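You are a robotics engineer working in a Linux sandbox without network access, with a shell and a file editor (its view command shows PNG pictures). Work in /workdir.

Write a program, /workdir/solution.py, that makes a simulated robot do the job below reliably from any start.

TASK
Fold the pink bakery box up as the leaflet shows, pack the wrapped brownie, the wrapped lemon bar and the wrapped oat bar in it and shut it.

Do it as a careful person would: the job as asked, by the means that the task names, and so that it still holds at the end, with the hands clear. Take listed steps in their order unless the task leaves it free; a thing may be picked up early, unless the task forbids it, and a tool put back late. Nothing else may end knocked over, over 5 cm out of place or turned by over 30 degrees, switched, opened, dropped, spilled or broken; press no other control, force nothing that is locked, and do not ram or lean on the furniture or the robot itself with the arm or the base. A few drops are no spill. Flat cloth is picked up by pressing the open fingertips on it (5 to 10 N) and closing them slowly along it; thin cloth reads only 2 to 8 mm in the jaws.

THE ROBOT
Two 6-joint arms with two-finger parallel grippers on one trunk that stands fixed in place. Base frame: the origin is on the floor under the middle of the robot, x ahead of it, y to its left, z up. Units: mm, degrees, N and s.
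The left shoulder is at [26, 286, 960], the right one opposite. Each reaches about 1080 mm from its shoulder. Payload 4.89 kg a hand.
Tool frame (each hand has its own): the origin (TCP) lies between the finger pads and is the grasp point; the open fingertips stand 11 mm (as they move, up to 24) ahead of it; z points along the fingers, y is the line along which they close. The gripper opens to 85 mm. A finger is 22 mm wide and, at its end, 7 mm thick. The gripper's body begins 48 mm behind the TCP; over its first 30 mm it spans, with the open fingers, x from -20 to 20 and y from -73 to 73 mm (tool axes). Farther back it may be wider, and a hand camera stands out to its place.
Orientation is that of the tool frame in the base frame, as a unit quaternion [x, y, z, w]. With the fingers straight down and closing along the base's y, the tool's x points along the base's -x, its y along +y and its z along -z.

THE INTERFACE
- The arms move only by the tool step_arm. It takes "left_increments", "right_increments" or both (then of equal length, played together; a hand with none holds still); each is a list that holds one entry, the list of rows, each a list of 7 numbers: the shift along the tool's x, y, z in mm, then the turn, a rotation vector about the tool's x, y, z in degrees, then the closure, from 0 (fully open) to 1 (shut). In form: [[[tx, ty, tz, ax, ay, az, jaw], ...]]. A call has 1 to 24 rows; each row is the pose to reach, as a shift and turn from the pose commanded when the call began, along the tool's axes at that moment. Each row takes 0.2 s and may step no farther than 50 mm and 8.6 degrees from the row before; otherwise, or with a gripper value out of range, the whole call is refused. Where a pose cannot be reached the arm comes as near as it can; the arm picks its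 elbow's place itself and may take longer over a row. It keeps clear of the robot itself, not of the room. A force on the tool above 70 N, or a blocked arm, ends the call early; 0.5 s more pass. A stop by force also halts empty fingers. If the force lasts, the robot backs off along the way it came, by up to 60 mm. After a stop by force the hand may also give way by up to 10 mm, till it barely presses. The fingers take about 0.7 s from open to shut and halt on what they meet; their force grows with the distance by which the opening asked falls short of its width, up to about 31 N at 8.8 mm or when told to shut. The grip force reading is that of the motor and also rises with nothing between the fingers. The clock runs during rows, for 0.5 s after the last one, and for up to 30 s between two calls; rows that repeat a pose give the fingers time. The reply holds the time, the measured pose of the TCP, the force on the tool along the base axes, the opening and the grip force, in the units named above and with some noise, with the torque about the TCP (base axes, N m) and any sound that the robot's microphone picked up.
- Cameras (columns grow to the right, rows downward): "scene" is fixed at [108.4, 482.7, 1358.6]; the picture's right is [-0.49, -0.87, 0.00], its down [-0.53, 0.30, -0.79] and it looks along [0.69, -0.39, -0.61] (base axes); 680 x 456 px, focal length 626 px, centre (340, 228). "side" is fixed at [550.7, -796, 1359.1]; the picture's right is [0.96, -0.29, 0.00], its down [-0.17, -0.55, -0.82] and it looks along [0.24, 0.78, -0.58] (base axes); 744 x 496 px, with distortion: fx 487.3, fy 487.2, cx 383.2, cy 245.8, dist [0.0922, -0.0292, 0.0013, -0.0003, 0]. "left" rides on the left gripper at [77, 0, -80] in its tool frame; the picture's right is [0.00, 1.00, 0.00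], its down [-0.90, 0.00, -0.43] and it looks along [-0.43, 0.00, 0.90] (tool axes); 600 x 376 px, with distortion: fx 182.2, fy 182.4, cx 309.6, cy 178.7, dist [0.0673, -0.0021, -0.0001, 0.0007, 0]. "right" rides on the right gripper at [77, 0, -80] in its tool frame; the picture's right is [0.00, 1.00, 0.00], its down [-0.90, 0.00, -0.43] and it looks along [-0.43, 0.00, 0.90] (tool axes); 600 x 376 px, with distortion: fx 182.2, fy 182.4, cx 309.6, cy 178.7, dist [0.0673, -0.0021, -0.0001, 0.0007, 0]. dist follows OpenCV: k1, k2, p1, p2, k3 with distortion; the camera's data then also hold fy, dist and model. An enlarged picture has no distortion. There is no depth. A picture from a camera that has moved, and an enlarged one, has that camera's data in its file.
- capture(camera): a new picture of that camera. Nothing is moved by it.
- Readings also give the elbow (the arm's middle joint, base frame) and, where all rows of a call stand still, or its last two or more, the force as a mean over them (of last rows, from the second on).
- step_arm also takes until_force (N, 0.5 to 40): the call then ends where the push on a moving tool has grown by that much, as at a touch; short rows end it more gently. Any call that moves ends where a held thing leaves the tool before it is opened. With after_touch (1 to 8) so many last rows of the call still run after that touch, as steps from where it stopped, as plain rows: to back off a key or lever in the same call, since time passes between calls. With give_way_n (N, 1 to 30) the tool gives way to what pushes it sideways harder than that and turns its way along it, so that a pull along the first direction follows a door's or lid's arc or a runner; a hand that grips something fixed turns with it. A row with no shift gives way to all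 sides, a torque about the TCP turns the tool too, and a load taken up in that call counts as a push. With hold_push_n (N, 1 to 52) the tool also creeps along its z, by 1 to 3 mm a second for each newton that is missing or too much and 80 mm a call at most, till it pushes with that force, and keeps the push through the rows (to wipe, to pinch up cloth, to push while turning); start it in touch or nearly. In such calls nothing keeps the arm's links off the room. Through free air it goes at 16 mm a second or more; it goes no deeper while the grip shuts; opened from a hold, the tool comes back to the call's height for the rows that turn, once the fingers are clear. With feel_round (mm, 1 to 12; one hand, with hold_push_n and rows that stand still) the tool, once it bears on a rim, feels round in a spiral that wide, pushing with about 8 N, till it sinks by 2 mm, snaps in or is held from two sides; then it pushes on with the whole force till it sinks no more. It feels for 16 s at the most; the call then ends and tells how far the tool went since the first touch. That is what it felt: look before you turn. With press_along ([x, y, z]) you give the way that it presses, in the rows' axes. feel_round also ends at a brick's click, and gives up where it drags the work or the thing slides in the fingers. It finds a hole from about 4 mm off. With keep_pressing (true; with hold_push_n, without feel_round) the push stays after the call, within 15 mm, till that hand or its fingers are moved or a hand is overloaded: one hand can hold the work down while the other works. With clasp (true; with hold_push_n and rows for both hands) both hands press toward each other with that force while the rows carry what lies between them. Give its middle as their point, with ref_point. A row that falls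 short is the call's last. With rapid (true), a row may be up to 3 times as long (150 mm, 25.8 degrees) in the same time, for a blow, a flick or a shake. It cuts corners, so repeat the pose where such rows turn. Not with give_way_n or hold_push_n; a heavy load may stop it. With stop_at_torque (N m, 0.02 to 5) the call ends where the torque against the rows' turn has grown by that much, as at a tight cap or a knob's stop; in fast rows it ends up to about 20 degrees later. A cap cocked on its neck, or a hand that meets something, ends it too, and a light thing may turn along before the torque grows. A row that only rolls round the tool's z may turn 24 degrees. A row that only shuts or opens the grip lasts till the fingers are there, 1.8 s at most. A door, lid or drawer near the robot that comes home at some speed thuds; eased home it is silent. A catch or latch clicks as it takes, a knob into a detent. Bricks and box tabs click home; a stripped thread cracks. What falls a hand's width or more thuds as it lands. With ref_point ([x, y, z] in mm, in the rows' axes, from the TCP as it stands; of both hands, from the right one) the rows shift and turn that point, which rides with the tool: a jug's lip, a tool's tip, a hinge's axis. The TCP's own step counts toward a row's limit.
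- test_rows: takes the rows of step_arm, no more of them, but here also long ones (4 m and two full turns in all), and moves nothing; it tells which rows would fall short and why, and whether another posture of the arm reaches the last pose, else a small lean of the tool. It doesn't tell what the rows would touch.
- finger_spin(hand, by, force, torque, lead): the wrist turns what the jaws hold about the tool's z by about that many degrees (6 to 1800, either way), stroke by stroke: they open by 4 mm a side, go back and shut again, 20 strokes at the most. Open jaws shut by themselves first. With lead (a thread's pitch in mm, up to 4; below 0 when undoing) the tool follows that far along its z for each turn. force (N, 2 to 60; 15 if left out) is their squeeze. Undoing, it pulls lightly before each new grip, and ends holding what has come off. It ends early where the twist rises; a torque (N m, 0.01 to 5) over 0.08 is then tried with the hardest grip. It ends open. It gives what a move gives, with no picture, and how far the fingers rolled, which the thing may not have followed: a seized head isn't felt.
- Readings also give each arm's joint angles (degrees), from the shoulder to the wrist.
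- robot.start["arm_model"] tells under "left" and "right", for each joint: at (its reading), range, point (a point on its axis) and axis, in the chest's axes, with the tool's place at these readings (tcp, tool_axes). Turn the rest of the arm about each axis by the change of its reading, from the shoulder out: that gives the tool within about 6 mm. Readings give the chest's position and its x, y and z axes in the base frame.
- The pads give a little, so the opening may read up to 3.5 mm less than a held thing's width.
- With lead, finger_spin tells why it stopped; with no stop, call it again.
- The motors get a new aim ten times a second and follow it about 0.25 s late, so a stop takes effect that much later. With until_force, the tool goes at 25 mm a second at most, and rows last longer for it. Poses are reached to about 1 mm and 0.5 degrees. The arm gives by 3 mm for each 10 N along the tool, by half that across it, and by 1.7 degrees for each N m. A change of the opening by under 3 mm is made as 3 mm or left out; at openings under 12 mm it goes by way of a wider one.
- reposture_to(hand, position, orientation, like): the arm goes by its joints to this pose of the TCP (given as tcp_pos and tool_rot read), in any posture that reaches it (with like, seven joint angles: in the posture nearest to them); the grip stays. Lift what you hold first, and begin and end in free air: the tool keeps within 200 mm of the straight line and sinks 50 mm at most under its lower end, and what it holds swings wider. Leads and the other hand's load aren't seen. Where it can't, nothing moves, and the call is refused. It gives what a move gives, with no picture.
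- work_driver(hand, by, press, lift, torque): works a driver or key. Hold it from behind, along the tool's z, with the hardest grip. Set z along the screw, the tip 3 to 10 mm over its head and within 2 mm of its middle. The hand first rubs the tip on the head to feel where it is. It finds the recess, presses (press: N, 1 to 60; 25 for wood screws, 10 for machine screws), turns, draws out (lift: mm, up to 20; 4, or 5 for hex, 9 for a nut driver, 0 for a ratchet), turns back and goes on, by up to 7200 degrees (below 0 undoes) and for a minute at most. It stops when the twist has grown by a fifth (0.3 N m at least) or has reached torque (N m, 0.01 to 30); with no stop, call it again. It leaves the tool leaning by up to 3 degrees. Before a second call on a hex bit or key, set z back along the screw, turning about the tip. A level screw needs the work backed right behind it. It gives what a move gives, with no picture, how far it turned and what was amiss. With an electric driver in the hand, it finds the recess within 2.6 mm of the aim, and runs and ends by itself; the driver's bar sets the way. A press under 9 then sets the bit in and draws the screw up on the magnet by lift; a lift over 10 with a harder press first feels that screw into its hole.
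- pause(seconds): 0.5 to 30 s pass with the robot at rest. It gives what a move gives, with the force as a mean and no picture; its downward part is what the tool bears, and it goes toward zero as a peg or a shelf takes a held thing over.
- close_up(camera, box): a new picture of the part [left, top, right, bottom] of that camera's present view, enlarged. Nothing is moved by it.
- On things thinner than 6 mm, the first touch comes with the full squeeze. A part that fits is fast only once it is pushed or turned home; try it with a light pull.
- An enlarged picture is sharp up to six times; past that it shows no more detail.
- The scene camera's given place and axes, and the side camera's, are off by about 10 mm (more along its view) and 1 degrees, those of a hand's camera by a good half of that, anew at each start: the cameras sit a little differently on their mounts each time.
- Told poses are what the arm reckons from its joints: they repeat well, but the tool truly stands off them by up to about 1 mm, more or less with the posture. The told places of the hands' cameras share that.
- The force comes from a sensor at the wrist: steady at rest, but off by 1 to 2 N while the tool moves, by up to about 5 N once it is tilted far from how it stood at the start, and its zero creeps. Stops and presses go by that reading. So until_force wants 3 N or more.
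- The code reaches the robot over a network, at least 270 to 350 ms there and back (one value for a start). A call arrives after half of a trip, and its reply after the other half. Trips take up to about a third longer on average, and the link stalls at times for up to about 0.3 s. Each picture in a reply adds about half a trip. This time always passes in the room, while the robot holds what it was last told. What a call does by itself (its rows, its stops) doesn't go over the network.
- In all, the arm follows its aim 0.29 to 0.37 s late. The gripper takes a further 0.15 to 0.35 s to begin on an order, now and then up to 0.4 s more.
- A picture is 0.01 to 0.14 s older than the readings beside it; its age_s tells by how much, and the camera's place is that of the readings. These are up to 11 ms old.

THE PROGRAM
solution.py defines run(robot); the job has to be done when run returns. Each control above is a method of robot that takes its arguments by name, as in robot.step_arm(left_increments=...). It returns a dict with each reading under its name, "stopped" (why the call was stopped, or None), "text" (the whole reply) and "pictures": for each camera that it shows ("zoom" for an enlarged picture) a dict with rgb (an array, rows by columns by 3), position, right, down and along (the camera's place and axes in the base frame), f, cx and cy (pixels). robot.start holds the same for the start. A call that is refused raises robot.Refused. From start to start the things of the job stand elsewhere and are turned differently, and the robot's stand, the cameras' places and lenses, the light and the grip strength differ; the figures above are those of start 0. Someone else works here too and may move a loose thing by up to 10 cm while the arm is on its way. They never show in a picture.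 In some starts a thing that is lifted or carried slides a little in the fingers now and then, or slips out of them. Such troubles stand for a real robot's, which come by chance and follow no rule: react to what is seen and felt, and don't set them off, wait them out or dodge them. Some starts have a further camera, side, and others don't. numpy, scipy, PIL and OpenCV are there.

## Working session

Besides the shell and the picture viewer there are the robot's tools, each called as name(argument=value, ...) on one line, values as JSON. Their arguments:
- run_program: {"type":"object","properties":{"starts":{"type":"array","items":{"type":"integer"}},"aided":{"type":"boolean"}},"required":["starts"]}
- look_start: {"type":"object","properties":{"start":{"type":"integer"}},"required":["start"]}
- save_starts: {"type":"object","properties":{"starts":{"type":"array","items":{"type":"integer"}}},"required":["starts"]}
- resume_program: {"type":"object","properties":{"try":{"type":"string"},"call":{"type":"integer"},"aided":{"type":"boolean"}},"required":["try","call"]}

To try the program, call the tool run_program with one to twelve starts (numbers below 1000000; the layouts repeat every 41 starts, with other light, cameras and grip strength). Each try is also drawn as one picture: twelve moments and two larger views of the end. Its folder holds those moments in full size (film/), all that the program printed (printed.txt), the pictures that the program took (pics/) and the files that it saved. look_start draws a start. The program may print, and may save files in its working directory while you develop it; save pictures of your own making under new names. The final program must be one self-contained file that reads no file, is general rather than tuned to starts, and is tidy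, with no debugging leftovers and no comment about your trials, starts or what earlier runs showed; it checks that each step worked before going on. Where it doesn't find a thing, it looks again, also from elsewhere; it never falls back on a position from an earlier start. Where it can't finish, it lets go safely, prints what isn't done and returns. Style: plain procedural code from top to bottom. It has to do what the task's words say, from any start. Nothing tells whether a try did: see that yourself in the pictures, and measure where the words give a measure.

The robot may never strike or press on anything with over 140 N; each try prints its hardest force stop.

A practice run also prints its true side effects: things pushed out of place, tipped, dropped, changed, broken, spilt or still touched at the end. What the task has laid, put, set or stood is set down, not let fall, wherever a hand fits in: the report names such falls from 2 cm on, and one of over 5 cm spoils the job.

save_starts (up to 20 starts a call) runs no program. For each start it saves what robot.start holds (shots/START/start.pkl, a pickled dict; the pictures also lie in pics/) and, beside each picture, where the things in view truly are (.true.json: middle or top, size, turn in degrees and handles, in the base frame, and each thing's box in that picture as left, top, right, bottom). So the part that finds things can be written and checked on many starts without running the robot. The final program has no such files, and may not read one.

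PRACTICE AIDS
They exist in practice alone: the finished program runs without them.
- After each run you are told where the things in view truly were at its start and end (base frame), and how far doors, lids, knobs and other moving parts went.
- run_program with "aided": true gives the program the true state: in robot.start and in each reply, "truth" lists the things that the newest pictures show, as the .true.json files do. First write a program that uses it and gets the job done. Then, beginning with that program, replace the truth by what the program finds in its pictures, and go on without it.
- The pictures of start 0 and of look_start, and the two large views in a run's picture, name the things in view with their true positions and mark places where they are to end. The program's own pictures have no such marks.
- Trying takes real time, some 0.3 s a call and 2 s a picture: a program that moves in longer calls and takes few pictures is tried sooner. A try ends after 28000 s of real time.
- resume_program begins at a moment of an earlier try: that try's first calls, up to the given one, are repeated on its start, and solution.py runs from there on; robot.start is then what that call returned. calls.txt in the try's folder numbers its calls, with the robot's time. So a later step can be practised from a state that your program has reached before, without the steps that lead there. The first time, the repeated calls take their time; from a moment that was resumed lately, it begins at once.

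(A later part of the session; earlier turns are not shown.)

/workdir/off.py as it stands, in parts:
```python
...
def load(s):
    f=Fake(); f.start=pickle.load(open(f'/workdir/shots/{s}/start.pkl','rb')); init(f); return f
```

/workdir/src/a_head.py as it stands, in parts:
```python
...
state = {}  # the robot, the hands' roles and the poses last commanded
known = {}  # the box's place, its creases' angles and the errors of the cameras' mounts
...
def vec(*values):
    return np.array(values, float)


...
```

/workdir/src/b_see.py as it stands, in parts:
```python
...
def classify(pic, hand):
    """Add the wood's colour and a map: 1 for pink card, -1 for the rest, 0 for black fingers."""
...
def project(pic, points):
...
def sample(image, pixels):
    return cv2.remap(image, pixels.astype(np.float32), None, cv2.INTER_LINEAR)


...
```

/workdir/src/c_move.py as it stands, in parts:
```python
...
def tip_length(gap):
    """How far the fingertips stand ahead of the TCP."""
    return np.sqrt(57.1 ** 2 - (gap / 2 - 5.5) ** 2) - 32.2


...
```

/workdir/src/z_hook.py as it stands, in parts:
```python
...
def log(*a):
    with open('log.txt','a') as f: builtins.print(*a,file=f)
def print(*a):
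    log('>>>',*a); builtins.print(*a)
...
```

run_program(starts=[3,4,35], aided=true)

```text
start 3: the program ran to its end; ended at 153 s after 66 calls; force stops 0; side effects: none; picture: runs/027_start3/film.png
truly, at the start (base frame, mm): pink bakery box middle [743.0, -79.0, 741.0], turned 12.0 degrees; wrapped brownie middle [747.0, -396.0, 749.0], turned -3.0 degrees; pink bakery box inside top [743.0, -78.0, 743.0], turned 12.0 degrees; wrapped lemon bar middle [904.0, -330.0, 749.0], turned -84.0 degrees; wrapped oat bar middle [813.0, 405.0, 749.0], turned -46.0 degrees; pink bakery box left lid wing middle [591.0, 118.0, 741.0], turned to 0.0 degrees (shut 90.0, open 0.0); pink bakery box left back ear middle [605.0, 6.0, 741.0], turned to 0.0 degrees (shut 90.0, open 0.0); pink bakery box lid middle [697.0, 137.0, 741.0], turned to 0.0 degrees (shut 90.0, open 0.0); pink bakery box lid flap middle [676.0, 238.0, 741.0], turned to 0.0 degrees (shut 90.0, open 0.0); pink bakery box back wall middle [720.0, 32.0, 741.0], turned to -0.0 degrees (shut 90.0, open 0.0); pink bakery box inner wall middle [779.0, -248.0, 741.0], turned to -0.0 degrees (shut 90.0, open 0.0); pink bakery box left front ear middle [651.0, -214.0, 741.0], turned to -0.0 degrees (shut 90.0, open 0.0); pink bakery box wall top middle [773.0, -219.0, 741.0], turned to -0.0 degrees (shut 90.0, open 0.0); pink bakery box right lid wing middle [802.0, 163.0, 741.0], turned to 0.0 degrees (shut 90.0, open 0.0); pink bakery box left side middle [628.0, -104.0, 741.0], turned to 0.0 degrees (shut 90.0, open 0.0); pink bakery box front wall middle [767.0, -190.0, 741.0], turned to -0.0 degrees (shut 90.0, open 0.0)
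truly, at the end (base frame, mm): pink bakery box middle [743.0, -79.0, 741.0], turned 12.0 degrees; wrapped brownie middle [747.0, -397.0, 749.0], turned -3.0 degrees; pink bakery box inside top [743.0, -78.0, 743.0], turned 12.0 degrees; wrapped lemon bar middle [904.0, -330.0, 749.0], turned -84.0 degrees; wrapped oat bar middle [814.0, 406.0, 749.0], turned -46.0 degrees; pink bakery box lid flap middle [676.0, 238.0, 741.0], turned to 0.0 degrees (shut 90.0, open 0.0); pink bakery box right lid wing middle [802.0, 163.0, 741.0], turned to 0.0 degrees (shut 90.0, open 0.0); pink bakery box lid middle [697.0, 137.0, 741.0], turned to 0.0 degrees (shut 90.0, open 0.0); pink bakery box inner wall middle [779.0, -248.0, 741.0], turned to -0.0 degrees (shut 90.0, open 0.0); pink bakery box left front ear middle [651.0, -214.0, 741.0], turned to -0.0 degrees (shut 90.0, open 0.0); pink bakery box right back ear middle [835.0, 55.0, 741.0], turned to 0.0 degrees (shut 90.0, open 0.0); pink bakery box wall top middle [773.0, -219.0, 741.0], turned to -0.0 degrees (shut 90.0, open 0.0); pink bakery box left lid wing middle [591.0, 118.0, 741.0], turned to 0.0 degrees (shut 90.0, open 0.0); pink bakery box front wall middle [767.0, -190.0, 741.0], turned to -0.0 degrees (shut 90.0, open 0.0); pink bakery box back wall middle [720.0, 32.0, 741.0], turned to -0.0 degrees (shut 90.0, open 0.0); pink bakery box left side middle [628.0, -104.0, 741.0], turned to 0.0 degrees (shut 90.0, open 0.0)
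truly, parts that move: pink bakery box left lid wing turns from 90 (shut) to 0 (open) degrees: 0 at the start, 0 to 0 on the way, 0 at the end; pink bakery box left back ear turns from 90 (shut) to 0 (open) degrees: 0 at the start, 0 to 0 on the way, 0 at the end; pink bakery box lid turns from 90 (shut) to 0 (open) degrees: 0 at the start, 0 to 0 on the way, 0 at the end; pink bakery box lid flap turns from 90 (shut) to 0 (open) degrees: 0 at the start, 0 to 0 on the way, 0 at the end; pink bakery box back wall turns from 90 (shut) to 0 (open) degrees: -0 at the start, -0 to -0 on the way, -0 at the end; pink bakery box inner wall turns from 90 (shut) to 0 (open) degrees: -0 at the start, -0 to -0 on the way, -0 at the end; pink bakery box left front ear turns from 90 (shut) to 0 (open) degrees: -0 at the start, -0 to -0 on the way, -0 at the end; pink bakery box wall top turns from 90 (shut) to 0 (open) degrees: -0 at the start, -0 to -0 on the way, -0 at the end
brownie 37.8 [((37.1, 1.5, 0.1), 1.1, 37.0), ((37.1, 1.8, 0.7), 1.1, 37.0), ((38.2, 1.0, 0.1), 0.8, 32.0)]
lemon bar 39 [((39.6, 1.5, 0.0), 1.8, 37.0), ((39.6, 0.7, 0.4), 0.9, 38.0), ((39.2, 2.1, 0.3), 2.9, 36.0)]
oat bar 38.4 [((39.2, 2.6, 0.5), 2.8, 37.0), ((38.5, 6.8, 0.2), 6.2, 35.0), ((38.5, 5.5, 0.3), 5.5, 34.0)]

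start 4: the program ran to its end; ended at 158 s after 66 calls; force stops 0; side effects: none; picture: runs/027_start4/film.png
truly, at the start (base frame, mm): pink bakery box middle [789.0, -56.0, 741.0], turned -9.0 degrees; wrapped brownie middle [665.0, -305.0, 749.0], turned 13.0 degrees; pink bakery box inside top [789.0, -54.0, 743.0], turned -9.0 degrees; wrapped lemon bar middle [805.0, -415.0, 749.0], turned -99.0 degrees; wrapped oat bar middle [856.0, 369.0, 749.0], turned -151.0 degrees; pink bakery box left front ear middle [654.0, -148.0, 741.0], turned to -0.0 degrees (shut 90.0, open 0.0); pink bakery box inner wall middle [761.0, -226.0, 741.0], turned to -0.0 degrees (shut 90.0, open 0.0); pink bakery box left lid wing middle [719.0, 183.0, 741.0], turned to 0.0 degrees (shut 90.0, open 0.0); pink bakery box wall top middle [766.0, -197.0, 741.0], turned to -0.0 degrees (shut 90.0, open 0.0); pink bakery box left back ear middle [691.0, 74.0, 741.0], turned to 0.0 degrees (shut 90.0, open 0.0); pink bakery box front wall middle [771.0, -168.0, 741.0], turned to -0.0 degrees (shut 90.0, open 0.0); pink bakery box left side middle [672.0, -37.0, 741.0], turned to 0.0 degrees (shut 90.0, open 0.0); pink bakery box lid middle [825.0, 163.0, 741.0], turned to 0.0 degrees (shut 90.0, open 0.0); pink bakery box back wall middle [807.0, 56.0, 741.0], turned to -0.0 degrees (shut 90.0, open 0.0)
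truly, at the end (base frame, mm): pink bakery box middle [789.0, -56.0, 741.0], turned -9.0 degrees; wrapped brownie middle [665.0, -305.0, 749.0], turned 13.0 degrees; pink bakery box inside top [789.0, -54.0, 743.0], turned -9.0 degrees; wrapped lemon bar middle [805.0, -415.0, 749.0], turned -99.0 degrees; wrapped oat bar middle [856.0, 369.0, 749.0], turned -151.0 degrees; pink bakery box lid flap middle [842.0, 265.0, 741.0], turned to 0.0 degrees (shut 90.0, open 0.0); pink bakery box lid middle [825.0, 163.0, 741.0], turned to 0.0 degrees (shut 90.0, open 0.0); pink bakery box left lid wing middle [719.0, 183.0, 741.0], turned to 0.0 degrees (shut 90.0, open 0.0); pink bakery box right lid wing middle [932.0, 148.0, 741.0], turned to 0.0 degrees (shut 90.0, open 0.0); pink bakery box back wall middle [807.0, 56.0, 741.0], turned to -0.0 degrees (shut 90.0, open 0.0); pink bakery box inner wall middle [761.0, -226.0, 741.0], turned to -0.0 degrees (shut 90.0, open 0.0); pink bakery box left back ear middle [691.0, 74.0, 741.0], turned to 0.0 degrees (shut 90.0, open 0.0); pink bakery box right back ear middle [924.0, 36.0, 741.0], turned to 0.0 degrees (shut 90.0, open 0.0); pink bakery box wall top middle [766.0, -197.0, 741.0], turned to -0.0 degrees (shut 90.0, open 0.0); pink bakery box left front ear middle [654.0, -148.0, 741.0], turned to -0.0 degrees (shut 90.0, open 0.0); pink bakery box front wall middle [771.0, -168.0, 741.0], turned to -0.0 degrees (shut 90.0, open 0.0)
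truly, parts that move: pink bakery box left front ear turns from 90 (shut) to 0 (open) degrees: -0 at the start, -0 to -0 on the way, -0 at the end; pink bakery box inner wall turns from 90 (shut) to 0 (open) degrees: -0 at the start, -0 to -0 on the way, -0 at the end; pink bakery box left lid wing turns from 90 (shut) to 0 (open) degrees: 0 at the start, 0 to 0 on the way, 0 at the end; pink bakery box wall top turns from 90 (shut) to 0 (open) degrees: -0 at the start, -0 to -0 on the way, -0 at the end; pink bakery box left back ear turns from 90 (shut) to 0 (open) degrees: 0 at the start, 0 to 0 on the way, 0 at the end; pink bakery box front wall turns from 90 (shut) to 0 (open) degrees: -0 at the start, -0 to -0 on the way, -0 at the end; pink bakery box left side turns from 90 (shut) to 0 (open) degrees: 0 at the start, 0 to 0 on the way, 0 at the end; pink bakery box lid turns from 90 (shut) to 0 (open) degrees: 0 at the start, 0 to 0 on the way, 0 at the end
brownie 39 [((39.7, 0.8, 0.5), 0.3, 37.0), ((40.0, 1.0, 0.2), 0.7, 37.0), ((39.2, 0.6, 0.7), 1.5, 35.0)]
lemon bar 38.4 [((39.7, 2.6, 1.1), 3.4, 36.0), ((39.7, 2.6, 0.8), 3.8, 37.0), ((39.7, 2.8, 0.5), 3.9, 37.0)]
oat bar 37.8 [((38.9, 3.4, 0.4), 3.5, 37.0), ((39.2, 2.3, 0.7), 3.6, 36.0), ((39.2, 2.8, 1.1), 3.5, 36.0)]

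start 35: the program ran to its end; ended at 149 s after 65 calls; force stops 0; side effects: none; picture: runs/027_start35/film.png
truly, at the start (base frame, mm): pink bakery box middle [796.0, -126.0, 741.0], turned 52.0 degrees; wrapped brownie middle [672.0, -328.0, 749.0], turned 165.0 degrees; pink bakery box inside top [794.0, -125.0, 743.0], turned 52.0 degrees; wrapped lemon bar middle [824.0, -406.0, 749.0], turned 100.0 degrees; wrapped oat bar middle [883.0, 229.0, 749.0], turned 130.0 degrees; pink bakery box lid flap middle [539.0, 73.0, 741.0], turned to -0.0 degrees (shut 90.0, open 0.0); pink bakery box right lid wing middle [684.0, 96.0, 741.0], turned to 0.0 degrees (shut 90.0, open 0.0); pink bakery box lid middle [621.0, 9.0, 741.0], turned to -0.0 degrees (shut 90.0, open 0.0); pink bakery box left lid wing middle [552.0, -74.0, 741.0], turned to 0.0 degrees (shut 90.0, open 0.0); pink bakery box left side middle [724.0, -220.0, 741.0], turned to 0.0 degrees (shut 90.0, open 0.0); pink bakery box back wall middle [706.0, -57.0, 741.0], turned to -0.0 degrees (shut 90.0, open 0.0); pink bakery box right back ear middle [779.0, 36.0, 741.0], turned to 0.0 degrees (shut 90.0, open 0.0); pink bakery box left front ear middle [813.0, -288.0, 741.0], turned to -0.0 degrees (shut 90.0, open 0.0); pink bakery box left back ear middle [635.0, -151.0, 741.0], turned to 0.0 degrees (shut 90.0, open 0.0)
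truly, at the end (base frame, mm): pink bakery box middle [796.0, -126.0, 741.0], turned 52.0 degrees; wrapped brownie middle [684.0, -414.0, 749.0], turned 164.0 degrees; pink bakery box inside top [794.0, -125.0, 743.0], turned 52.0 degrees; wrapped lemon bar middle [823.0, -406.0, 749.0], turned 100.0 degrees; wrapped oat bar middle [883.0, 229.0, 749.0], turned 131.0 degrees; pink bakery box right back ear middle [779.0, 36.0, 741.0], turned to 0.0 degrees (shut 90.0, open 0.0); pink bakery box right lid wing middle [684.0, 96.0, 741.0], turned to 0.0 degrees (shut 90.0, open 0.0); pink bakery box right side middle [868.0, -33.0, 741.0], turned to -0.0 degrees (shut 90.0, open 0.0); pink bakery box back wall middle [706.0, -57.0, 741.0], turned to -0.0 degrees (shut 90.0, open 0.0); pink bakery box right front ear middle [957.0, -102.0, 741.0], turned to -0.0 degrees (shut 90.0, open 0.0); pink bakery box lid middle [621.0, 9.0, 741.0], turned to -0.0 degrees (shut 90.0, open 0.0); pink bakery box left front ear middle [813.0, -288.0, 741.0], turned to -0.0 degrees (shut 90.0, open 0.0); leaflet middle [1136.0, -61.0, 873.0], turned -80.0 degrees; pink bakery box lid flap middle [539.0, 73.0, 741.0], turned to -0.0 degrees (shut 90.0, open 0.0); pink bakery box left side middle [724.0, -220.0, 741.0], turned to 0.0 degrees (shut 90.0, open 0.0); pink bakery box front wall middle [885.0, -195.0, 741.0], turned to -0.0 degrees (shut 90.0, open 0.0)
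truly, parts that move: pink bakery box lid flap turns from 90 (shut) to 0 (open) degrees: -0 at the start, -0 to -0 on the way, -0 at the end; pink bakery box right lid wing turns from 90 (shut) to 0 (open) degrees: 0 at the start, 0 to 0 on the way, 0 at the end; pink bakery box lid turns from 90 (shut) to 0 (open) degrees: -0 at the start, -0 to -0 on the way, -0 at the end; pink bakery box left lid wing turns from 90 (shut) to 0 (open) degrees: 0 at the start, 0 to 0 on the way, 0 at the end; pink bakery box left side turns from 90 (shut) to 0 (open) degrees: 0 at the start, 0 to 0 on the way, 0 at the end; pink bakery box back wall turns from 90 (shut) to 0 (open) degrees: -0 at the start, -0 to -0 on the way, -0 at the end; pink bakery box right back ear turns from 90 (shut) to 0 (open) degrees: 0 at the start, 0 to 0 on the way, 0 at the end; pink bakery box left front ear turns from 90 (shut) to 0 (open) degrees: -0 at the start, -0 to -0 on the way, -0 at the end
brownie 38.4 [((38.5, 0.0, 0.3), 0.8, 0.0), ((38.5, 0.1, 0.0), 0.4, 0.0), ((38.5, 0.0, 0.5), 0.2, 0.0)]
lemon bar 37.8 [((38.5, 0.1, -0.3), 0.8, 0.0), ((38.5, 0.0, -0.5), -0.1, 0.0), ((38.5, 0.1, 0.3), 0.6, 0.0)]
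oat bar 39 [((39.5, 1.6, 0.3), 0.5, 38.0), ((40.0, 1.2, 0.3), 0.4, 38.0), ((39.3, 1.9, 0.1), 1.8, 37.0)]
```

```bash
cd /workdir; python3 - <<'E'
import pickle,numpy as np,cv2
from PIL import Image
rows=[]
for s,ns in ((35,(3,4,7)),(35,(8,9,12)),(35,(13,14,17)),(3,(3,4,7))):
    r=[]
    for n in ns:
        p=pickle.load(open(f'runs/027_start{s}/c{n:02d}.pkl','rb'))[0]
        im=p['rgb'][80:300,190:430]
        r.append(cv2.resize(im,None,fx=1.4,fy=1.4,interpolation=cv2.INTER_CUBIC))
    rows.append(np.hstack(r))
Image.fromarray(np.vstack(rows)).save('/tmp/m.png')
E
```

```text
(no output)
```

View /tmp/m.png

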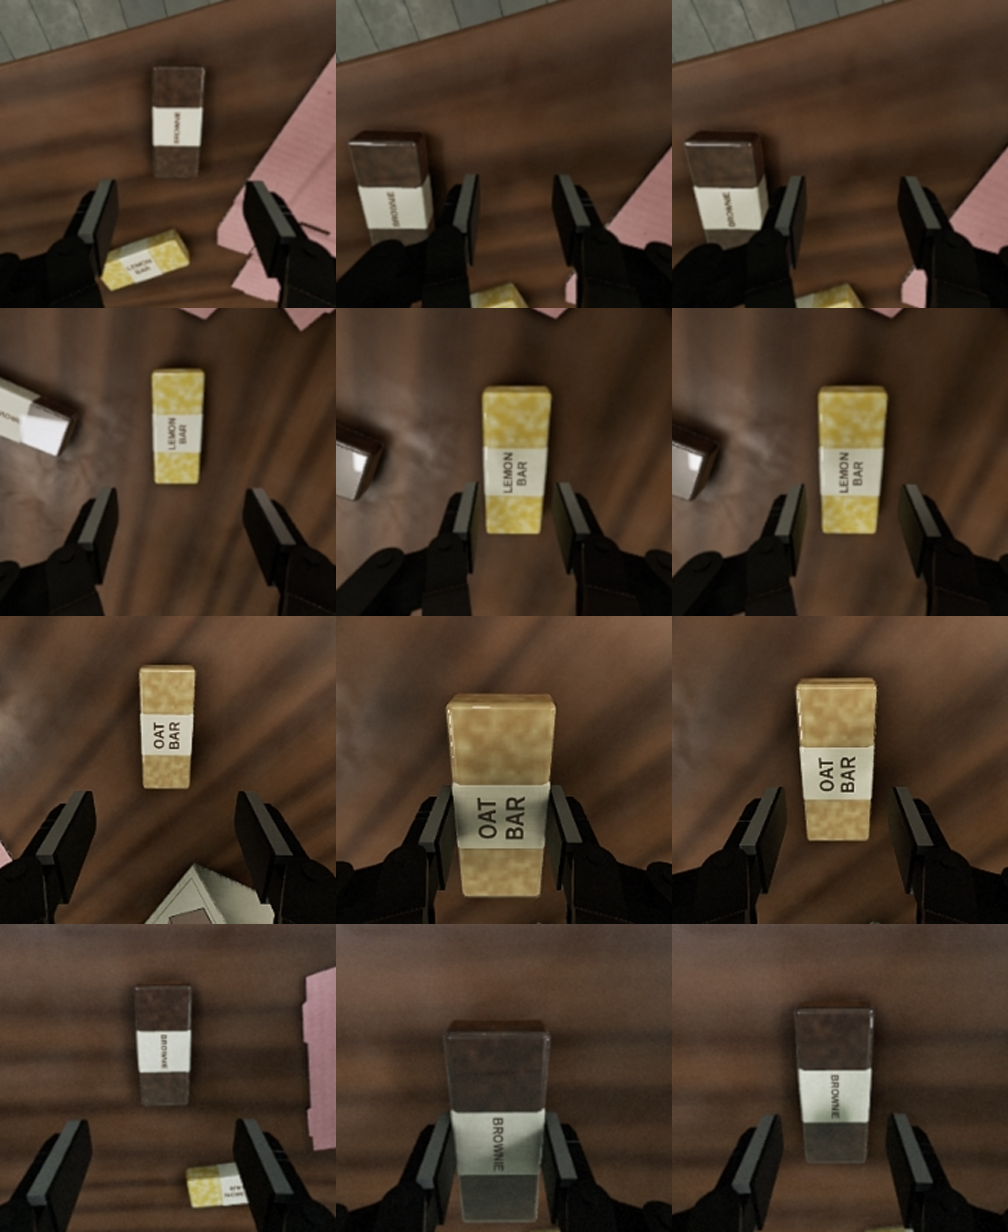

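```bash
cd /workdir; cat > /tmp/h.py <<'E'
import pickle,glob,numpy as np
src=open('src/a_head.py').read()+open('src/b_see.py').read()+open('src/c_move.py').read()
exec(src)
for run in sorted(glob.glob('runs/02[67]_*')):
    for f in sorted(glob.glob(run+'/c*.pkl'))[2:]:
        p,hand,kn,mir,truth,w=pickle.load(open(f,'rb')); known.update(kn); state['mirror']=mir
        pic=classify(p,hand)
        R=np.column_stack([p['right'],p['down'],p['along']])
        Rc=np.array([[0,1,0],[-.9,0,-.43],[-.43,0,.9]]).T; Rc/=np.linalg.norm(Rc,axis=0)
        tool=R@Rc.T; place=p['position']-tool@vec(77,0,-80)
        bars=[t for t in truth if t['name'].startswith('wrapped')]
        if not bars: continue
        b=min(bars,key=lambda t:np.linalg.norm(vec(*t['centre'])-place))
        tip=place[2]-tip_length(38)-740
        if tip>60: continue
        x,y=np.meshgrid(np.arange(-9,4),np.arange(-13,14))
        pts=place+np.dstack([x,y,np.full(x.shape,11.)])@tool.T
        c=sample(pic['smooth'],project(pic,pts)).reshape(-1,3)
        sh=np.log((c+8)/(pic['wood']+8))
        held=abs(b['centre'][2]-740-tip-4)<9 and np.linalg.norm((vec(*b['centre'])-place)[:2])<20
        print(f[5:],b['name'][8:12],int(held),'G %.2f  B-R %.2f  rawRB %.2f woodRB %.2f'%(np.median(sh[:,1]),np.median(sh[:,2]-sh[:,0]),np.median(np.log((c[:,0]+8)/(c[:,2]+8))),np.log((pic['wood'][0]+8)/(pic['wood'][2]+8))))
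E
python3 /tmp/h.py | sort -k3,3 -k2,2
```

```text
027_start3/c17.pkl oat  0 G 0.69  B-R 0.07  rawRB 0.54 woodRB 0.60
027_start35/c17.pkl oat  0 G 0.82  B-R 0.12  rawRB 0.58 woodRB 0.70
027_start4/c17.pkl oat  0 G 0.91  B-R 0.24  rawRB 0.38 woodRB 0.62
026_start1/c05.pkl oat  1 G 0.23  B-R 0.38  rawRB 0.30 woodRB 0.68
026_start2/c05.pkl oat  1 G 1.09  B-R 0.58  rawRB 0.19 woodRB 0.76
026_start3/c05.pkl oat  1 G 0.24  B-R 0.41  rawRB 0.19 woodRB 0.60
026_start35/c05.pkl oat  1 G 0.42  B-R 0.47  rawRB 0.23 woodRB 0.70
027_start3/c14.pkl oat  1 G 0.43  B-R 0.43  rawRB 0.18 woodRB 0.61
027_start3/c15.pkl oat  1 G 0.50  B-R 0.44  rawRB 0.17 woodRB 0.61
027_start3/c16.pkl oat  1 G 0.49  B-R 0.44  rawRB 0.17 woodRB 0.61
027_start35/c14.pkl oat  1 G 0.48  B-R 0.47  rawRB 0.23 woodRB 0.70
027_start35/c15.pkl oat  1 G 0.49  B-R 0.47  rawRB 0.23 woodRB 0.70
027_start35/c16.pkl oat  1 G 0.49  B-R 0.47  rawRB 0.23 woodRB 0.71
027_start4/c14.pkl oat  1 G 0.96  B-R 0.49  rawRB 0.12 woodRB 0.62
027_start4/c15.pkl oat  1 G 0.95  B-R 0.49  rawRB 0.12 woodRB 0.62
027_start4/c16.pkl oat  1 G 0.97  B-R 0.49  rawRB 0.12 woodRB 0.62
026_start1/c03.pkl brow 0 G 0.40  B-R 0.10  rawRB 0.72 woodRB 0.82
027_start3/c07.pkl brow 0 G -0.10  B-R 0.32  rawRB 0.24 woodRB 0.56
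027_start35/c04.pkl brow 0 G -0.16  B-R -0.04  rawRB 0.70 woodRB 0.66
027_start35/c05.pkl brow 0 G -0.16  B-R -0.04  rawRB 0.70 woodRB 0.66
027_start35/c06.pkl brow 0 G -0.16  B-R -0.04  rawRB 0.70 woodRB 0.66
027_start35/c07.pkl brow 0 G -0.17  B-R -0.05  rawRB 0.71 woodRB 0.66
027_start4/c07.pkl brow 0 G -0.09  B-R 0.30  rawRB 0.26 woodRB 0.56
027_start3/c12.pkl lemo 0 G 1.09  B-R 0.09  rawRB 0.55 woodRB 0.63
027_start35/c09.pkl lemo 0 G 1.11  B-R 0.11  rawRB 0.64 woodRB 0.76
027_start35/c10.pkl lemo 0 G 1.11  B-R 0.11  rawRB 0.65 woodRB 0.76
027_start35/c11.pkl lemo 0 G 1.12  B-R 0.11  rawRB 0.65 woodRB 0.76
027_start35/c12.pkl lemo 0 G 1.16  B-R 0.12  rawRB 0.64 woodRB 0.76
027_start4/c12.pkl lemo 0 G 0.79  B-R 0.13  rawRB 0.47 woodRB 0.61
026_start2/c03.pkl brow 1 G 0.86  B-R 0.51  rawRB 0.12 woodRB 0.63
026_start3/c03.pkl brow 1 G 0.60  B-R 0.47  rawRB 0.09 woodRB 0.56
026_start35/c03.pkl brow 1 G 0.72  B-R 0.44  rawRB 0.21 woodRB 0.65
027_start3/c04.pkl brow 1 G 0.70  B-R 0.47  rawRB 0.09 woodRB 0.56
027_start3/c05.pkl brow 1 G 0.69  B-R 0.48  rawRB 0.08 woodRB 0.56
027_start3/c06.pkl brow 1 G 0.53  B-R 0.47  rawRB 0.09 woodRB 0.56
027_start4/c04.pkl brow 1 G 0.37  B-R 0.44  rawRB 0.11 woodRB 0.55
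027_start4/c05.pkl brow 1 G 0.36  B-R 0.44  rawRB 0.11 woodRB 0.55
027_start4/c06.pkl brow 1 G 0.36  B-R 0.44  rawRB 0.11 woodRB 0.55
026_start1/c04.pkl lemo 1 G 0.76  B-R 0.47  rawRB 0.28 woodRB 0.75
026_start2/c04.pkl lemo 1 G 0.42  B-R 0.46  rawRB 0.13 woodRB 0.59
026_start3/c04.pkl lemo 1 G 0.88  B-R 0.53  rawRB 0.09 woodRB 0.62
026_start35/c04.pkl lemo 1 G 0.88  B-R 0.55  rawRB 0.21 woodRB 0.76
027_start3/c09.pkl lemo 1 G 0.87  B-R 0.54  rawRB 0.09 woodRB 0.63
027_start3/c10.pkl lemo 1 G 0.88  B-R 0.54  rawRB 0.09 woodRB 0.63
027_start3/c11.pkl lemo 1 G 0.86  B-R 0.54  rawRB 0.09 woodRB 0.63
027_start4/c09.pkl lemo 1 G 0.75  B-R 0.55  rawRB 0.06 woodRB 0.61
027_start4/c10.pkl lemo 1 G 0.74  B-R 0.54  rawRB 0.06 woodRB 0.60
027_start4/c11.pkl lemo 1 G 0.74  B-R 0.55  rawRB 0.06 woodRB 0.61
```

```bash
cd /workdir; python3 - <<'E'
s=open('/tmp/h.py').read()
s=s[:s.index("        x,y=np.meshgrid")]+'''
        x,y=np.meshgrid(np.arange(-34,35),np.arange(-14,15))
        pts=place+np.dstack([x,y,np.full(x.shape,11.)])@tool.T
        blue=np.log(sample(pic['smooth'],project(pic,pts))[...,2]+8)
        rise=np.median(blue[:,6:]-blue[:,:-6],axis=0)
        held=abs(b['centre'][2]-740-tip-4)<9 and np.linalg.norm((vec(*b['centre'])-place)[:2])<20
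        xs=np.arange(-31,32)
        i=np.argmax(rise[:26]); j=37+np.argmin(rise[37:])
        print(f[5:],b['name'][8:12],int(held),xs[i],xs[j],'%.2f %.2f'%(rise[i],-rise[j]))
'''
open('/tmp/h2.py','w').write(s)
E
python3 /tmp/h2.py | sort -k3,3 -k2,2
```

```text
027_start3/c17.pkl oat  0 -10 24 0.96 0.08
027_start35/c17.pkl oat  0 -13 31 1.17 0.54
027_start4/c17.pkl oat  0 -13 23 0.73 0.03
026_start1/c05.pkl oat  1 -14 21 0.34 0.46
026_start2/c05.pkl oat  1 -18 14 0.24 0.40
026_start3/c05.pkl oat  1 -16 19 0.38 0.52
026_start35/c05.pkl oat  1 -18 16 0.45 0.60
027_start3/c14.pkl oat  1 -14 20 0.35 0.55
027_start3/c15.pkl oat  1 -12 21 0.39 0.57
027_start3/c16.pkl oat  1 -12 21 0.39 0.55
027_start35/c14.pkl oat  1 -19 14 0.51 0.61
027_start35/c15.pkl oat  1 -19 14 0.50 0.61
027_start35/c16.pkl oat  1 -19 14 0.51 0.60
027_start4/c14.pkl oat  1 -17 16 0.45 0.52
027_start4/c15.pkl oat  1 -17 17 0.45 0.54
027_start4/c16.pkl oat  1 -17 17 0.44 0.53
026_start1/c03.pkl brow 0 -31 15 0.02 0.29
027_start3/c07.pkl brow 0 -11 31 0.14 0.45
027_start35/c04.pkl brow 0 -24 13 0.17 0.17
027_start35/c05.pkl brow 0 -23 13 0.19 0.19
027_start35/c06.pkl brow 0 -23 13 0.18 0.19
027_start35/c07.pkl brow 0 -25 13 0.18 0.21
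027_start4/c07.pkl brow 0 -10 6 0.44 0.02
027_start3/c12.pkl lemo 0 -11 31 0.78 0.09
027_start35/c09.pkl lemo 0 -11 24 0.72 0.03
027_start35/c10.pkl lemo 0 -8 18 0.75 0.03
027_start35/c11.pkl lemo 0 -8 20 0.73 0.04
027_start35/c12.pkl lemo 0 -8 25 0.76 0.04
027_start4/c12.pkl lemo 0 -10 20 0.77 0.00
026_start2/c03.pkl brow 1 -17 18 1.06 1.26
026_start3/c03.pkl brow 1 -22 15 0.60 1.31
026_start35/c03.pkl brow 1 -15 19 0.79 1.37
027_start3/c04.pkl brow 1 -19 16 0.68 1.34
027_start3/c05.pkl brow 1 -20 16 0.69 1.35
027_start3/c06.pkl brow 1 -14 19 0.74 1.33
027_start4/c04.pkl brow 1 -11 23 0.66 1.35
027_start4/c05.pkl brow 1 -12 21 0.62 1.32
027_start4/c06.pkl brow 1 -11 24 0.63 1.36
026_start1/c04.pkl lemo 1 -22 14 0.28 0.48
026_start2/c04.pkl lemo 1 -17 17 0.28 0.40
026_start3/c04.pkl lemo 1 -19 16 0.49 0.62
026_start35/c04.pkl lemo 1 -15 18 0.46 0.49
027_start3/c09.pkl lemo 1 -19 16 0.50 0.63
027_start3/c10.pkl lemo 1 -19 16 0.51 0.62
027_start3/c11.pkl lemo 1 -17 17 0.51 0.60
027_start4/c09.pkl lemo 1 -12 21 0.47 0.49
027_start4/c10.pkl lemo 1 -12 21 0.45 0.50
027_start4/c11.pkl lemo 1 -12 21 0.45 0.52
```

```bash
cd /workdir; for r in 026_start1 026_start2 026_start3 026_start35; do stat -c '%y %n' runs/$r/c01.pkl runs/$r/c05.pkl runs/$r/film.png; done; nproc; for r in 015 016 017; do echo ---$r; cut -c1-190 runs/${r}_start14/printed.txt | tail -42; done
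```

```text
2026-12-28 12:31:53.351421206 +0000 runs/026_start1/c01.pkl
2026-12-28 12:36:12.431100403 +0000 runs/026_start1/c05.pkl
1970-01-01 00:00:00.000000000 +0000 runs/026_start1/film.png
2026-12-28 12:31:51.255068171 +0000 runs/026_start2/c01.pkl
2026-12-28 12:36:41.519543490 +0000 runs/026_start2/c05.pkl
1970-01-01 00:00:00.000000000 +0000 runs/026_start2/film.png
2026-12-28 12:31:49.842266675 +0000 runs/026_start3/c01.pkl
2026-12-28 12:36:37.537092117 +0000 runs/026_start3/c05.pkl
1970-01-01 00:00:00.000000000 +0000 runs/026_start3/film.png
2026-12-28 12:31:53.970774505 +0000 runs/026_start35/c01.pkl
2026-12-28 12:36:24.809152806 +0000 runs/026_start35/c05.pkl
1970-01-01 00:00:00.000000000 +0000 runs/026_start35/film.png
2
---015
[26 t=146.2] L tip=[17.7, 29.4, 67.2] e=[105.6, -73.1, -23.5]/158.2 F=[1.4, -0.9, 0.4] g=44.5 stopped in row 3 (left hand): the held thing left the tool; the commanded pose is now the measur
[29 t=160.5] L tip=[-56.9, 52.8, 32.1] e=[1.0, -0.3, -0.9]/0.3 F=[0.4, 0.4, 0.3] g=6.7  LS=86 LBE=129
[30 t=162.0] L tip=[-72.0, 41.6, 32.3] e=[0.4, -0.8, -0.7]/0.3 F=[-0.3, 0.9, -1.4] g=7.2  LS=82 LBE=149
[31 t=167.0] L tip=[-71.9, 41.6, 32.4] e=[0.5, -0.8, -0.6]/0.4 F=[-0.2, 0.2, -0.8] g=7.2  
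[32 t=171.8] L tip=[-45.7, 82.6, 102.7] e=[0.7, -0.4, -0.3]/0.3 F=[0.1, -0.1, -0.2] g=24.0  LBE=87
[34 t=181.6] L tip=[58.0, 53.8, 32.3] e=[0.1, 0.6, -0.7]/0.1 F=[-0.3, 0.7, 0.1] g=7.7  RS=83 RBE=126
[35 t=184.3] L tip=[73.1, 42.9, 31.9] e=[0.7, 0.4, -1.1]/0.3 F=[0.6, 0.3, -1.1] g=7.7  RS=81 RBE=150
[36 t=189.2] L tip=[73.0, 42.7, 32.0] e=[0.6, 0.3, -1.0]/0.2 F=[0.5, 0.0, -0.8] g=7.7  
[37 t=193.9] L tip=[47.0, 82.8, 103.1] e=[0.6, -0.4, 0.1]/0.1 F=[-0.2, 0.1, -0.5] g=23.7  RS=80 RBE=86
[40 t=201.6] L tip=[1.8, 124.9, 7.2] e=[2.0, 0.1, -0.9]/0.7 F=[-4.4, -1.5, 35.8] g=47.2  
[41 t=203.1] R tip=[0.2, -115.2, 69.3] e=[87.5, 4.7, -21.4]/158.4 F=[2.3, -0.3, -0.2] g=35.2 stopped in row 3 (right hand): the held thing left the tool; the commanded pose is now the measur
[44 t=217.2] R tip=[-57.9, -53.3, 33.0] e=[-0.1, 0.0, 0.0]/0.3 F=[1.3, 0.8, 0.2] g=8.0  LS=85 LFE=128
[45 t=219.5] R tip=[-72.4, -40.5, 30.4] e=[-0.2, 2.1, -2.6]/0.6 F=[1.1, 7.3, 0.0] g=3.5  LS=87 L=1 LFE=155
[46 t=224.4] R tip=[-72.2, -40.4, 30.3] e=[-0.1, 2.1, -2.7]/0.7 F=[1.8, 7.4, -0.3] g=3.5  
[47 t=229.2] R tip=[-46.9, -83.2, 101.6] e=[-0.5, -0.0, -1.4]/0.2 F=[-1.0, 0.6, 0.6] g=24.0  LS=82 LFE=90
[49 t=239.0] R tip=[57.0, -53.1, 32.0] e=[-0.8, 0.3, -1.0]/0.4 F=[0.1, 0.2, -1.1] g=6.1  RS=85 RFE=128
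[50 t=240.6] R tip=[71.7, -41.2, 31.6] e=[-0.6, 1.4, -1.4]/0.5 F=[-0.3, 2.7, -1.4] g=7.2  RS=83 RFE=149
[51 t=245.4] R tip=[71.8, -41.3, 31.7] e=[-0.5, 1.3, -1.3]/0.5 F=[-1.1, 3.7, -1.8] g=7.2  
[52 t=250.2] R tip=[46.3, -83.0, 102.2] e=[-0.2, 0.2, -0.8]/0.2 F=[0.0, 0.9, -0.2] g=24.0  RS=81 RFE=87
box [719.0, -104.0, 742.0] 2.0 0
[55 t=256.1] L tip=[0.6, 123.7, 86.5] e=[-3.0, 103.7, 66.5]/0.1 F=[1.4, -1.2, 0.9] g=44.8 stopped in row 3 (left hand): the held thing left the tool; the commanded pose is now the measured o
[58 t=263.0] L tip=[0.5, 20.3, 7.0] e=[0.6, 0.6, -1.1]/0.7 F=[-3.3, 0.6, 35.5] g=46.7  
[60 t=269.3] R tip=[0.5, -180.6, 2.3] e=[0.4, 0.1, 2.5]/0.4 F=[0.4, 0.2, 0.9] g=44.8 stopped in row 7 (right hand): the force on the tool changed by as much as was asked; the commanded pose 
floor -0.06062994533948185
[62 t=272.9] R tip=[-0.0, -175.0, 2.3] e=[0.2, -7.2, -0.3]/0.3 F=[-0.1, -1.8, -1.0] g=45.1 stopped in row 8 (right hand): the force on the tool changed by as much as was asked; the commanded
edge 1.4769988951273092
[63 t=274.6] R tip=[0.1, -174.3, 2.7] e=[0.3, -2.3, 0.1]/0.3 F=[-1.0, -6.3, -0.3] g=46.1  
[64 t=276.8] R tip=[0.2, -169.9, 30.5] e=[0.3, -1.1, 0.3]/0.3 F=[1.1, -5.0, -0.6] g=45.6  FW=9 WT=6 IW=6
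[65 t=279.4] R tip=[-0.1, -154.0, 64.2] e=[-0.0, -0.4, 0.3]/0.4 F=[0.8, 1.1, -0.6] g=44.8  FW=0 WT=-0 IW=0
[66 t=281.0] R tip=[0.7, -164.0, 71.6] e=[0.8, 0.2, 0.3]/0.6 F=[0.4, 0.9, -0.7] g=44.8  
[69 t=286.8] R tip=[0.4, -119.2, 86.3] e=[0.5, -0.4, 0.4]/0.4 F=[0.7, 0.0, -0.1] g=44.8  
[70 t=289.4] R tip=[0.5, -55.3, 101.8] e=[0.6, -0.5, 0.8]/0.4 F=[0.0, 0.4, -0.3] g=44.8  
[72 t=293.7] R tip=[0.5, -168.6, 123.2] e=[0.5, -0.3, -0.2]/0.4 F=[0.2, 1.0, -0.8] g=44.8  
[75 t=299.8] R tip=[0.5, -124.7, 97.6] e=[0.4, 0.3, 0.7]/0.4 F=[0.1, 0.5, -0.6] g=56.0  
[76 t=302.8] R tip=[0.9, -87.2, 86.6] e=[0.8, 0.2, 0.5]/0.4 F=[0.0, 0.0, -0.1] g=56.0  
[77 t=305.4] R tip=[0.2, -71.4, 61.7] e=[0.2, 0.3, 1.0]/0.4 F=[-0.7, 0.5, -0.1] g=56.0  
[79 t=309.4] R tip=[0.3, -69.1, 34.8] e=[0.5, 0.4, 0.7]/0.7 F=[0.1, 1.0, 0.0] g=37.6  
[81 t=312.3] R tip=[1.0, -76.4, 21.8] e=[1.0, 0.7, 1.4]/0.6 F=[-0.1, 0.6, 0.0] g=23.7  
[82 t=314.0] R tip=[0.3, -83.1, 17.3] e=[0.3, 0.3, 0.8]/0.6 F=[0.7, 0.2, 0.9] g=10.4  
[83 t=316.2] R tip=[0.1, -82.4, 15.1] e=[0.1, 0.7, 1.1]/0.5 F=[-0.4, 1.3, -0.2] g=0.0  
[84 t=319.3] R tip=[0.6, -83.6, 111.2] e=[0.6, -0.5, 1.2]/0.5 F=[-0.3, 0.6, -0.5] g=30.1  
box [720.0, -104.0, 741.0] 2.0 0
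---016
box [719.0, -104.0, 741.0] 2.0 0
[3 t=271.5] R tip=[0.3, -181.0, 2.4] e=[0.2, -0.4, 2.6]/0.3 F=[0.9, 0.3, 0.9] g=44.8 stopped in row 7 (right hand): the force on the tool changed by as much as was asked; the commanded pose 
floor 0.04386730566188035
[5 t=275.3] R tip=[-0.1, -174.8, 2.3] e=[0.3, -7.1, -0.4]/0.5 F=[-0.8, -0.7, 0.7] g=45.1 stopped in row 9 (right hand): the force on the tool changed by as much as was asked; the commanded p
edge 1.3313517044425964
[6 t=277.1] R tip=[0.1, -173.9, 2.5] e=[0.1, -2.8, -0.2]/0.5 F=[0.2, -9.7, -0.1] g=46.4  
[7 t=279.2] R tip=[0.2, -171.3, 21.5] e=[0.1, -2.2, 0.6]/0.6 F=[-0.8, -8.5, 1.6] g=46.4  IW=6 WT=6 FW=4
[8 t=281.8] R tip=[0.3, -162.0, 44.4] e=[0.3, -2.7, 1.3]/0.5 F=[-0.4, -7.9, 1.3] g=46.1  IW=13 WT=14 FW=10
[9 t=284.4] R tip=[0.2, -141.8, 61.5] e=[0.1, 0.5, 0.8]/0.5 F=[0.5, 1.0, -0.3] g=44.8  IW=-2 WT=9 FW=0
[10 t=286.0] R tip=[0.1, -149.5, 72.1] e=[-0.1, 0.8, -0.0]/0.5 F=[0.2, 0.4, -0.4] g=44.8  
[14 t=292.7] R tip=[0.1, -117.1, 80.6] e=[-0.0, -0.5, 0.5]/0.4 F=[-0.7, -3.2, 0.7] g=45.1  IW=13 WT=47 FW=26
[15 t=295.4] R tip=[-0.3, -55.2, 96.1] e=[-0.5, -0.1, 1.4]/0.5 F=[0.7, -1.4, 2.2] g=45.1  IW=11 WT=51 FW=65
[17 t=299.8] R tip=[0.0, -164.8, 118.9] e=[-0.1, -0.2, -0.0]/0.5 F=[0.6, 0.8, -1.1] g=44.8  IW=1 WT=26 FW=31
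[20 t=306.0] R tip=[-0.3, -125.0, 97.5] e=[-0.5, 0.0, 0.6]/0.5 F=[-0.7, -0.3, 0.7] g=56.0  IW=5 WT=38 FW=70
[21 t=308.9] R tip=[0.2, -87.1, 87.7] e=[0.0, 0.2, 1.6]/0.6 F=[0.7, -0.1, 2.7] g=56.0  IW=8 WT=47 FW=85 RFE=89
[22 t=311.5] R tip=[0.0, -71.2, 62.4] e=[-0.1, 0.5, 1.7]/0.6 F=[-0.4, -1.1, 4.4] g=56.0  IW=35 WT=49 FW=91 RS=82 RFE=98 LFE=98
[24 t=315.6] R tip=[0.0, -68.8, 37.0] e=[-0.0, 0.8, 2.9]/0.6 F=[-1.0, 1.4, 5.9] g=38.4  IW=82 WT=43 LS=84 RS=84 RFE=93 LFE=93
[26 t=319.3] R tip=[0.2, -76.4, 27.1] e=[0.1, 0.9, 6.7]/0.3 F=[-5.1, -1.0, 12.8] g=24.0  IW=106 WT=45 FW=89 LS=86 RS=86 RFE=90 LFE=90
[27 t=321.6] R tip=[0.8, -83.5, 19.4] e=[0.6, 0.1, 2.9]/0.5 F=[1.6, 0.2, 5.3] g=9.1  IW=121 WT=58 FW=90 LS=88 RS=88
[28 t=323.8] R tip=[0.2, -83.4, 16.2] e=[0.1, 0.0, 2.2]/0.5 F=[-2.5, -1.0, 4.1] g=9.1  
[29 t=327.3] R tip=[-0.3, -83.3, 111.0] e=[-0.4, -0.2, 1.0]/0.4 F=[0.1, -0.1, -1.0] g=30.1  IW=69 WT=31 FW=52 LS=82 RS=81 RFE=87 LFE=88
box [720.0, -104.0, 741.0] 2.0 0
---017
box [719.0, -104.0, 741.0] 2.0 0
[3 t=271.5] R tip=[0.3, -181.0, 2.4] e=[0.2, -0.4, 2.6]/0.3 F=[0.9, 0.3, 0.9] g=44.8 stopped in row 7 (right hand): the force on the tool changed by as much as was asked; the commanded pose 
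floor 0.04386730566188035
[5 t=275.3] R tip=[-0.1, -174.8, 2.3] e=[0.3, -7.1, -0.4]/0.5 F=[-0.8, -0.7, 0.7] g=45.1 stopped in row 9 (right hand): the force on the tool changed by as much as was asked; the commanded p
edge 1.3313517044425964
[6 t=277.1] R tip=[0.1, -173.9, 2.5] e=[0.1, -2.8, -0.2]/0.5 F=[0.2, -9.7, -0.1] g=46.4  
[7 t=279.6] R tip=[0.2, -171.2, 20.7] e=[0.1, -2.6, 0.8]/0.6 F=[-1.1, -9.5, 0.5] g=46.4  IW=6 WT=7 FW=4
[8 t=281.8] R tip=[0.4, -166.3, 33.2] e=[0.3, -3.4, 1.6]/0.7 F=[-1.3, -10.0, 1.9] g=46.4  IW=12 WT=12 FW=5
[9 t=283.4] R tip=[0.4, -163.2, 38.5] e=[0.4, -4.1, 1.6]/0.7 F=[-0.5, -10.9, 2.5] g=46.4  IW=15 WT=16
[10 t=285.0] R tip=[0.5, -156.6, 43.6] e=[0.4, -2.2, 2.1]/0.6 F=[-0.2, -7.5, 2.9] g=46.1  WT=30 FW=1
[11 t=286.5] R tip=[0.2, -162.7, 52.8] e=[0.0, 0.5, 0.5]/0.5 F=[1.0, 0.1, -0.3] g=44.8  IW=-0 WT=10 FW=0
[15 t=293.2] R tip=[-0.0, -116.6, 80.9] e=[-0.1, -0.1, 0.8]/0.4 F=[-0.4, -2.5, 0.0] g=45.1  IW=13 WT=44 FW=29
[16 t=295.8] R tip=[-0.3, -55.5, 96.7] e=[-0.4, -0.4, 2.0]/0.4 F=[-0.1, -0.9, 2.8] g=45.1  IW=12 WT=46 FW=67
[17 t=299.4] R tip=[-0.6, -164.6, 119.3] e=[-0.8, -0.0, 0.4]/0.5 F=[-0.1, 0.7, -0.1] g=44.8  IW=1 WT=22 FW=31
[19 t=304.9] R tip=[-0.4, -125.3, 97.3] e=[-0.6, -0.3, 0.4]/0.5 F=[0.0, -1.5, 0.4] g=55.7  IW=5 WT=32 FW=73
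[20 t=307.9] R tip=[-0.1, -87.4, 88.1] e=[-0.3, -0.1, 2.0]/0.6 F=[0.3, -0.2, 2.9] g=56.0  IW=8 WT=40 FW=89 RFE=93 LFE=92
[21 t=310.5] R tip=[0.3, -71.2, 63.6] e=[0.1, 0.5, 2.9]/0.7 F=[-0.8, 0.4, 5.4] g=56.8  IW=36 WT=45 FW=91 RFE=98 LFE=98
[22 t=313.1] R tip=[0.3, -68.2, 39.9] e=[0.2, 1.4, 5.8]/0.4 F=[-2.3, 0.4, 11.0] g=39.2  IW=88 WT=34 FW=91 LS=83 RS=83 RFE=93 LFE=93
[23 t=316.0] R tip=[0.6, -75.9, 30.3] e=[0.4, 1.2, 9.9]/0.7 F=[-4.6, 0.9, 19.7] g=25.6  IW=108 WT=38 FW=89 LS=85 RS=85 RFE=90 LFE=90
[24 t=318.9] R tip=[1.1, -82.1, 19.9] e=[1.0, 1.4, 3.4]/0.4 F=[1.3, 2.7, 4.9] g=11.2  IW=120 WT=56 FW=90 LS=88 RS=88
[25 t=321.5] R tip=[1.1, -83.3, 19.4] e=[0.9, 0.1, 2.4]/0.6 F=[1.6, 1.1, 3.8] g=9.1  IW=121 WT=58
[26 t=323.4] R tip=[1.1, -83.3, 19.4] e=[0.9, 0.1, 7.4]/0.6 F=[-2.4, -0.4, 14.1] g=9.1  
[27 t=325.4] R tip=[1.1, -83.3, 19.3] e=[0.9, 0.1, 12.3]/0.6 F=[-6.0, -1.3, 23.0] g=9.1  IW=120 WT=59
[28 t=327.4] R tip=[1.3, -83.3, 19.1] e=[1.0, 0.1, 17.1]/0.7 F=[-8.8, -2.1, 34.7] g=9.1  IW=119 WT=60
[29 t=329.3] R tip=[1.3, -83.3, 18.9] e=[1.0, 0.1, 21.9]/0.7 F=[-12.5, -3.1, 45.6] g=9.1  IW=119 WT=61
[31 t=332.5] R tip=[-0.8, -83.5, 111.1] e=[-0.9, -0.4, 1.1]/0.4 F=[-0.4, 0.4, -0.7] g=30.1  IW=71 WT=34 FW=52 LS=82 RS=81 RFE=87 LFE=88
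box [721.0, -103.0, 741.0] 2.0 0
```

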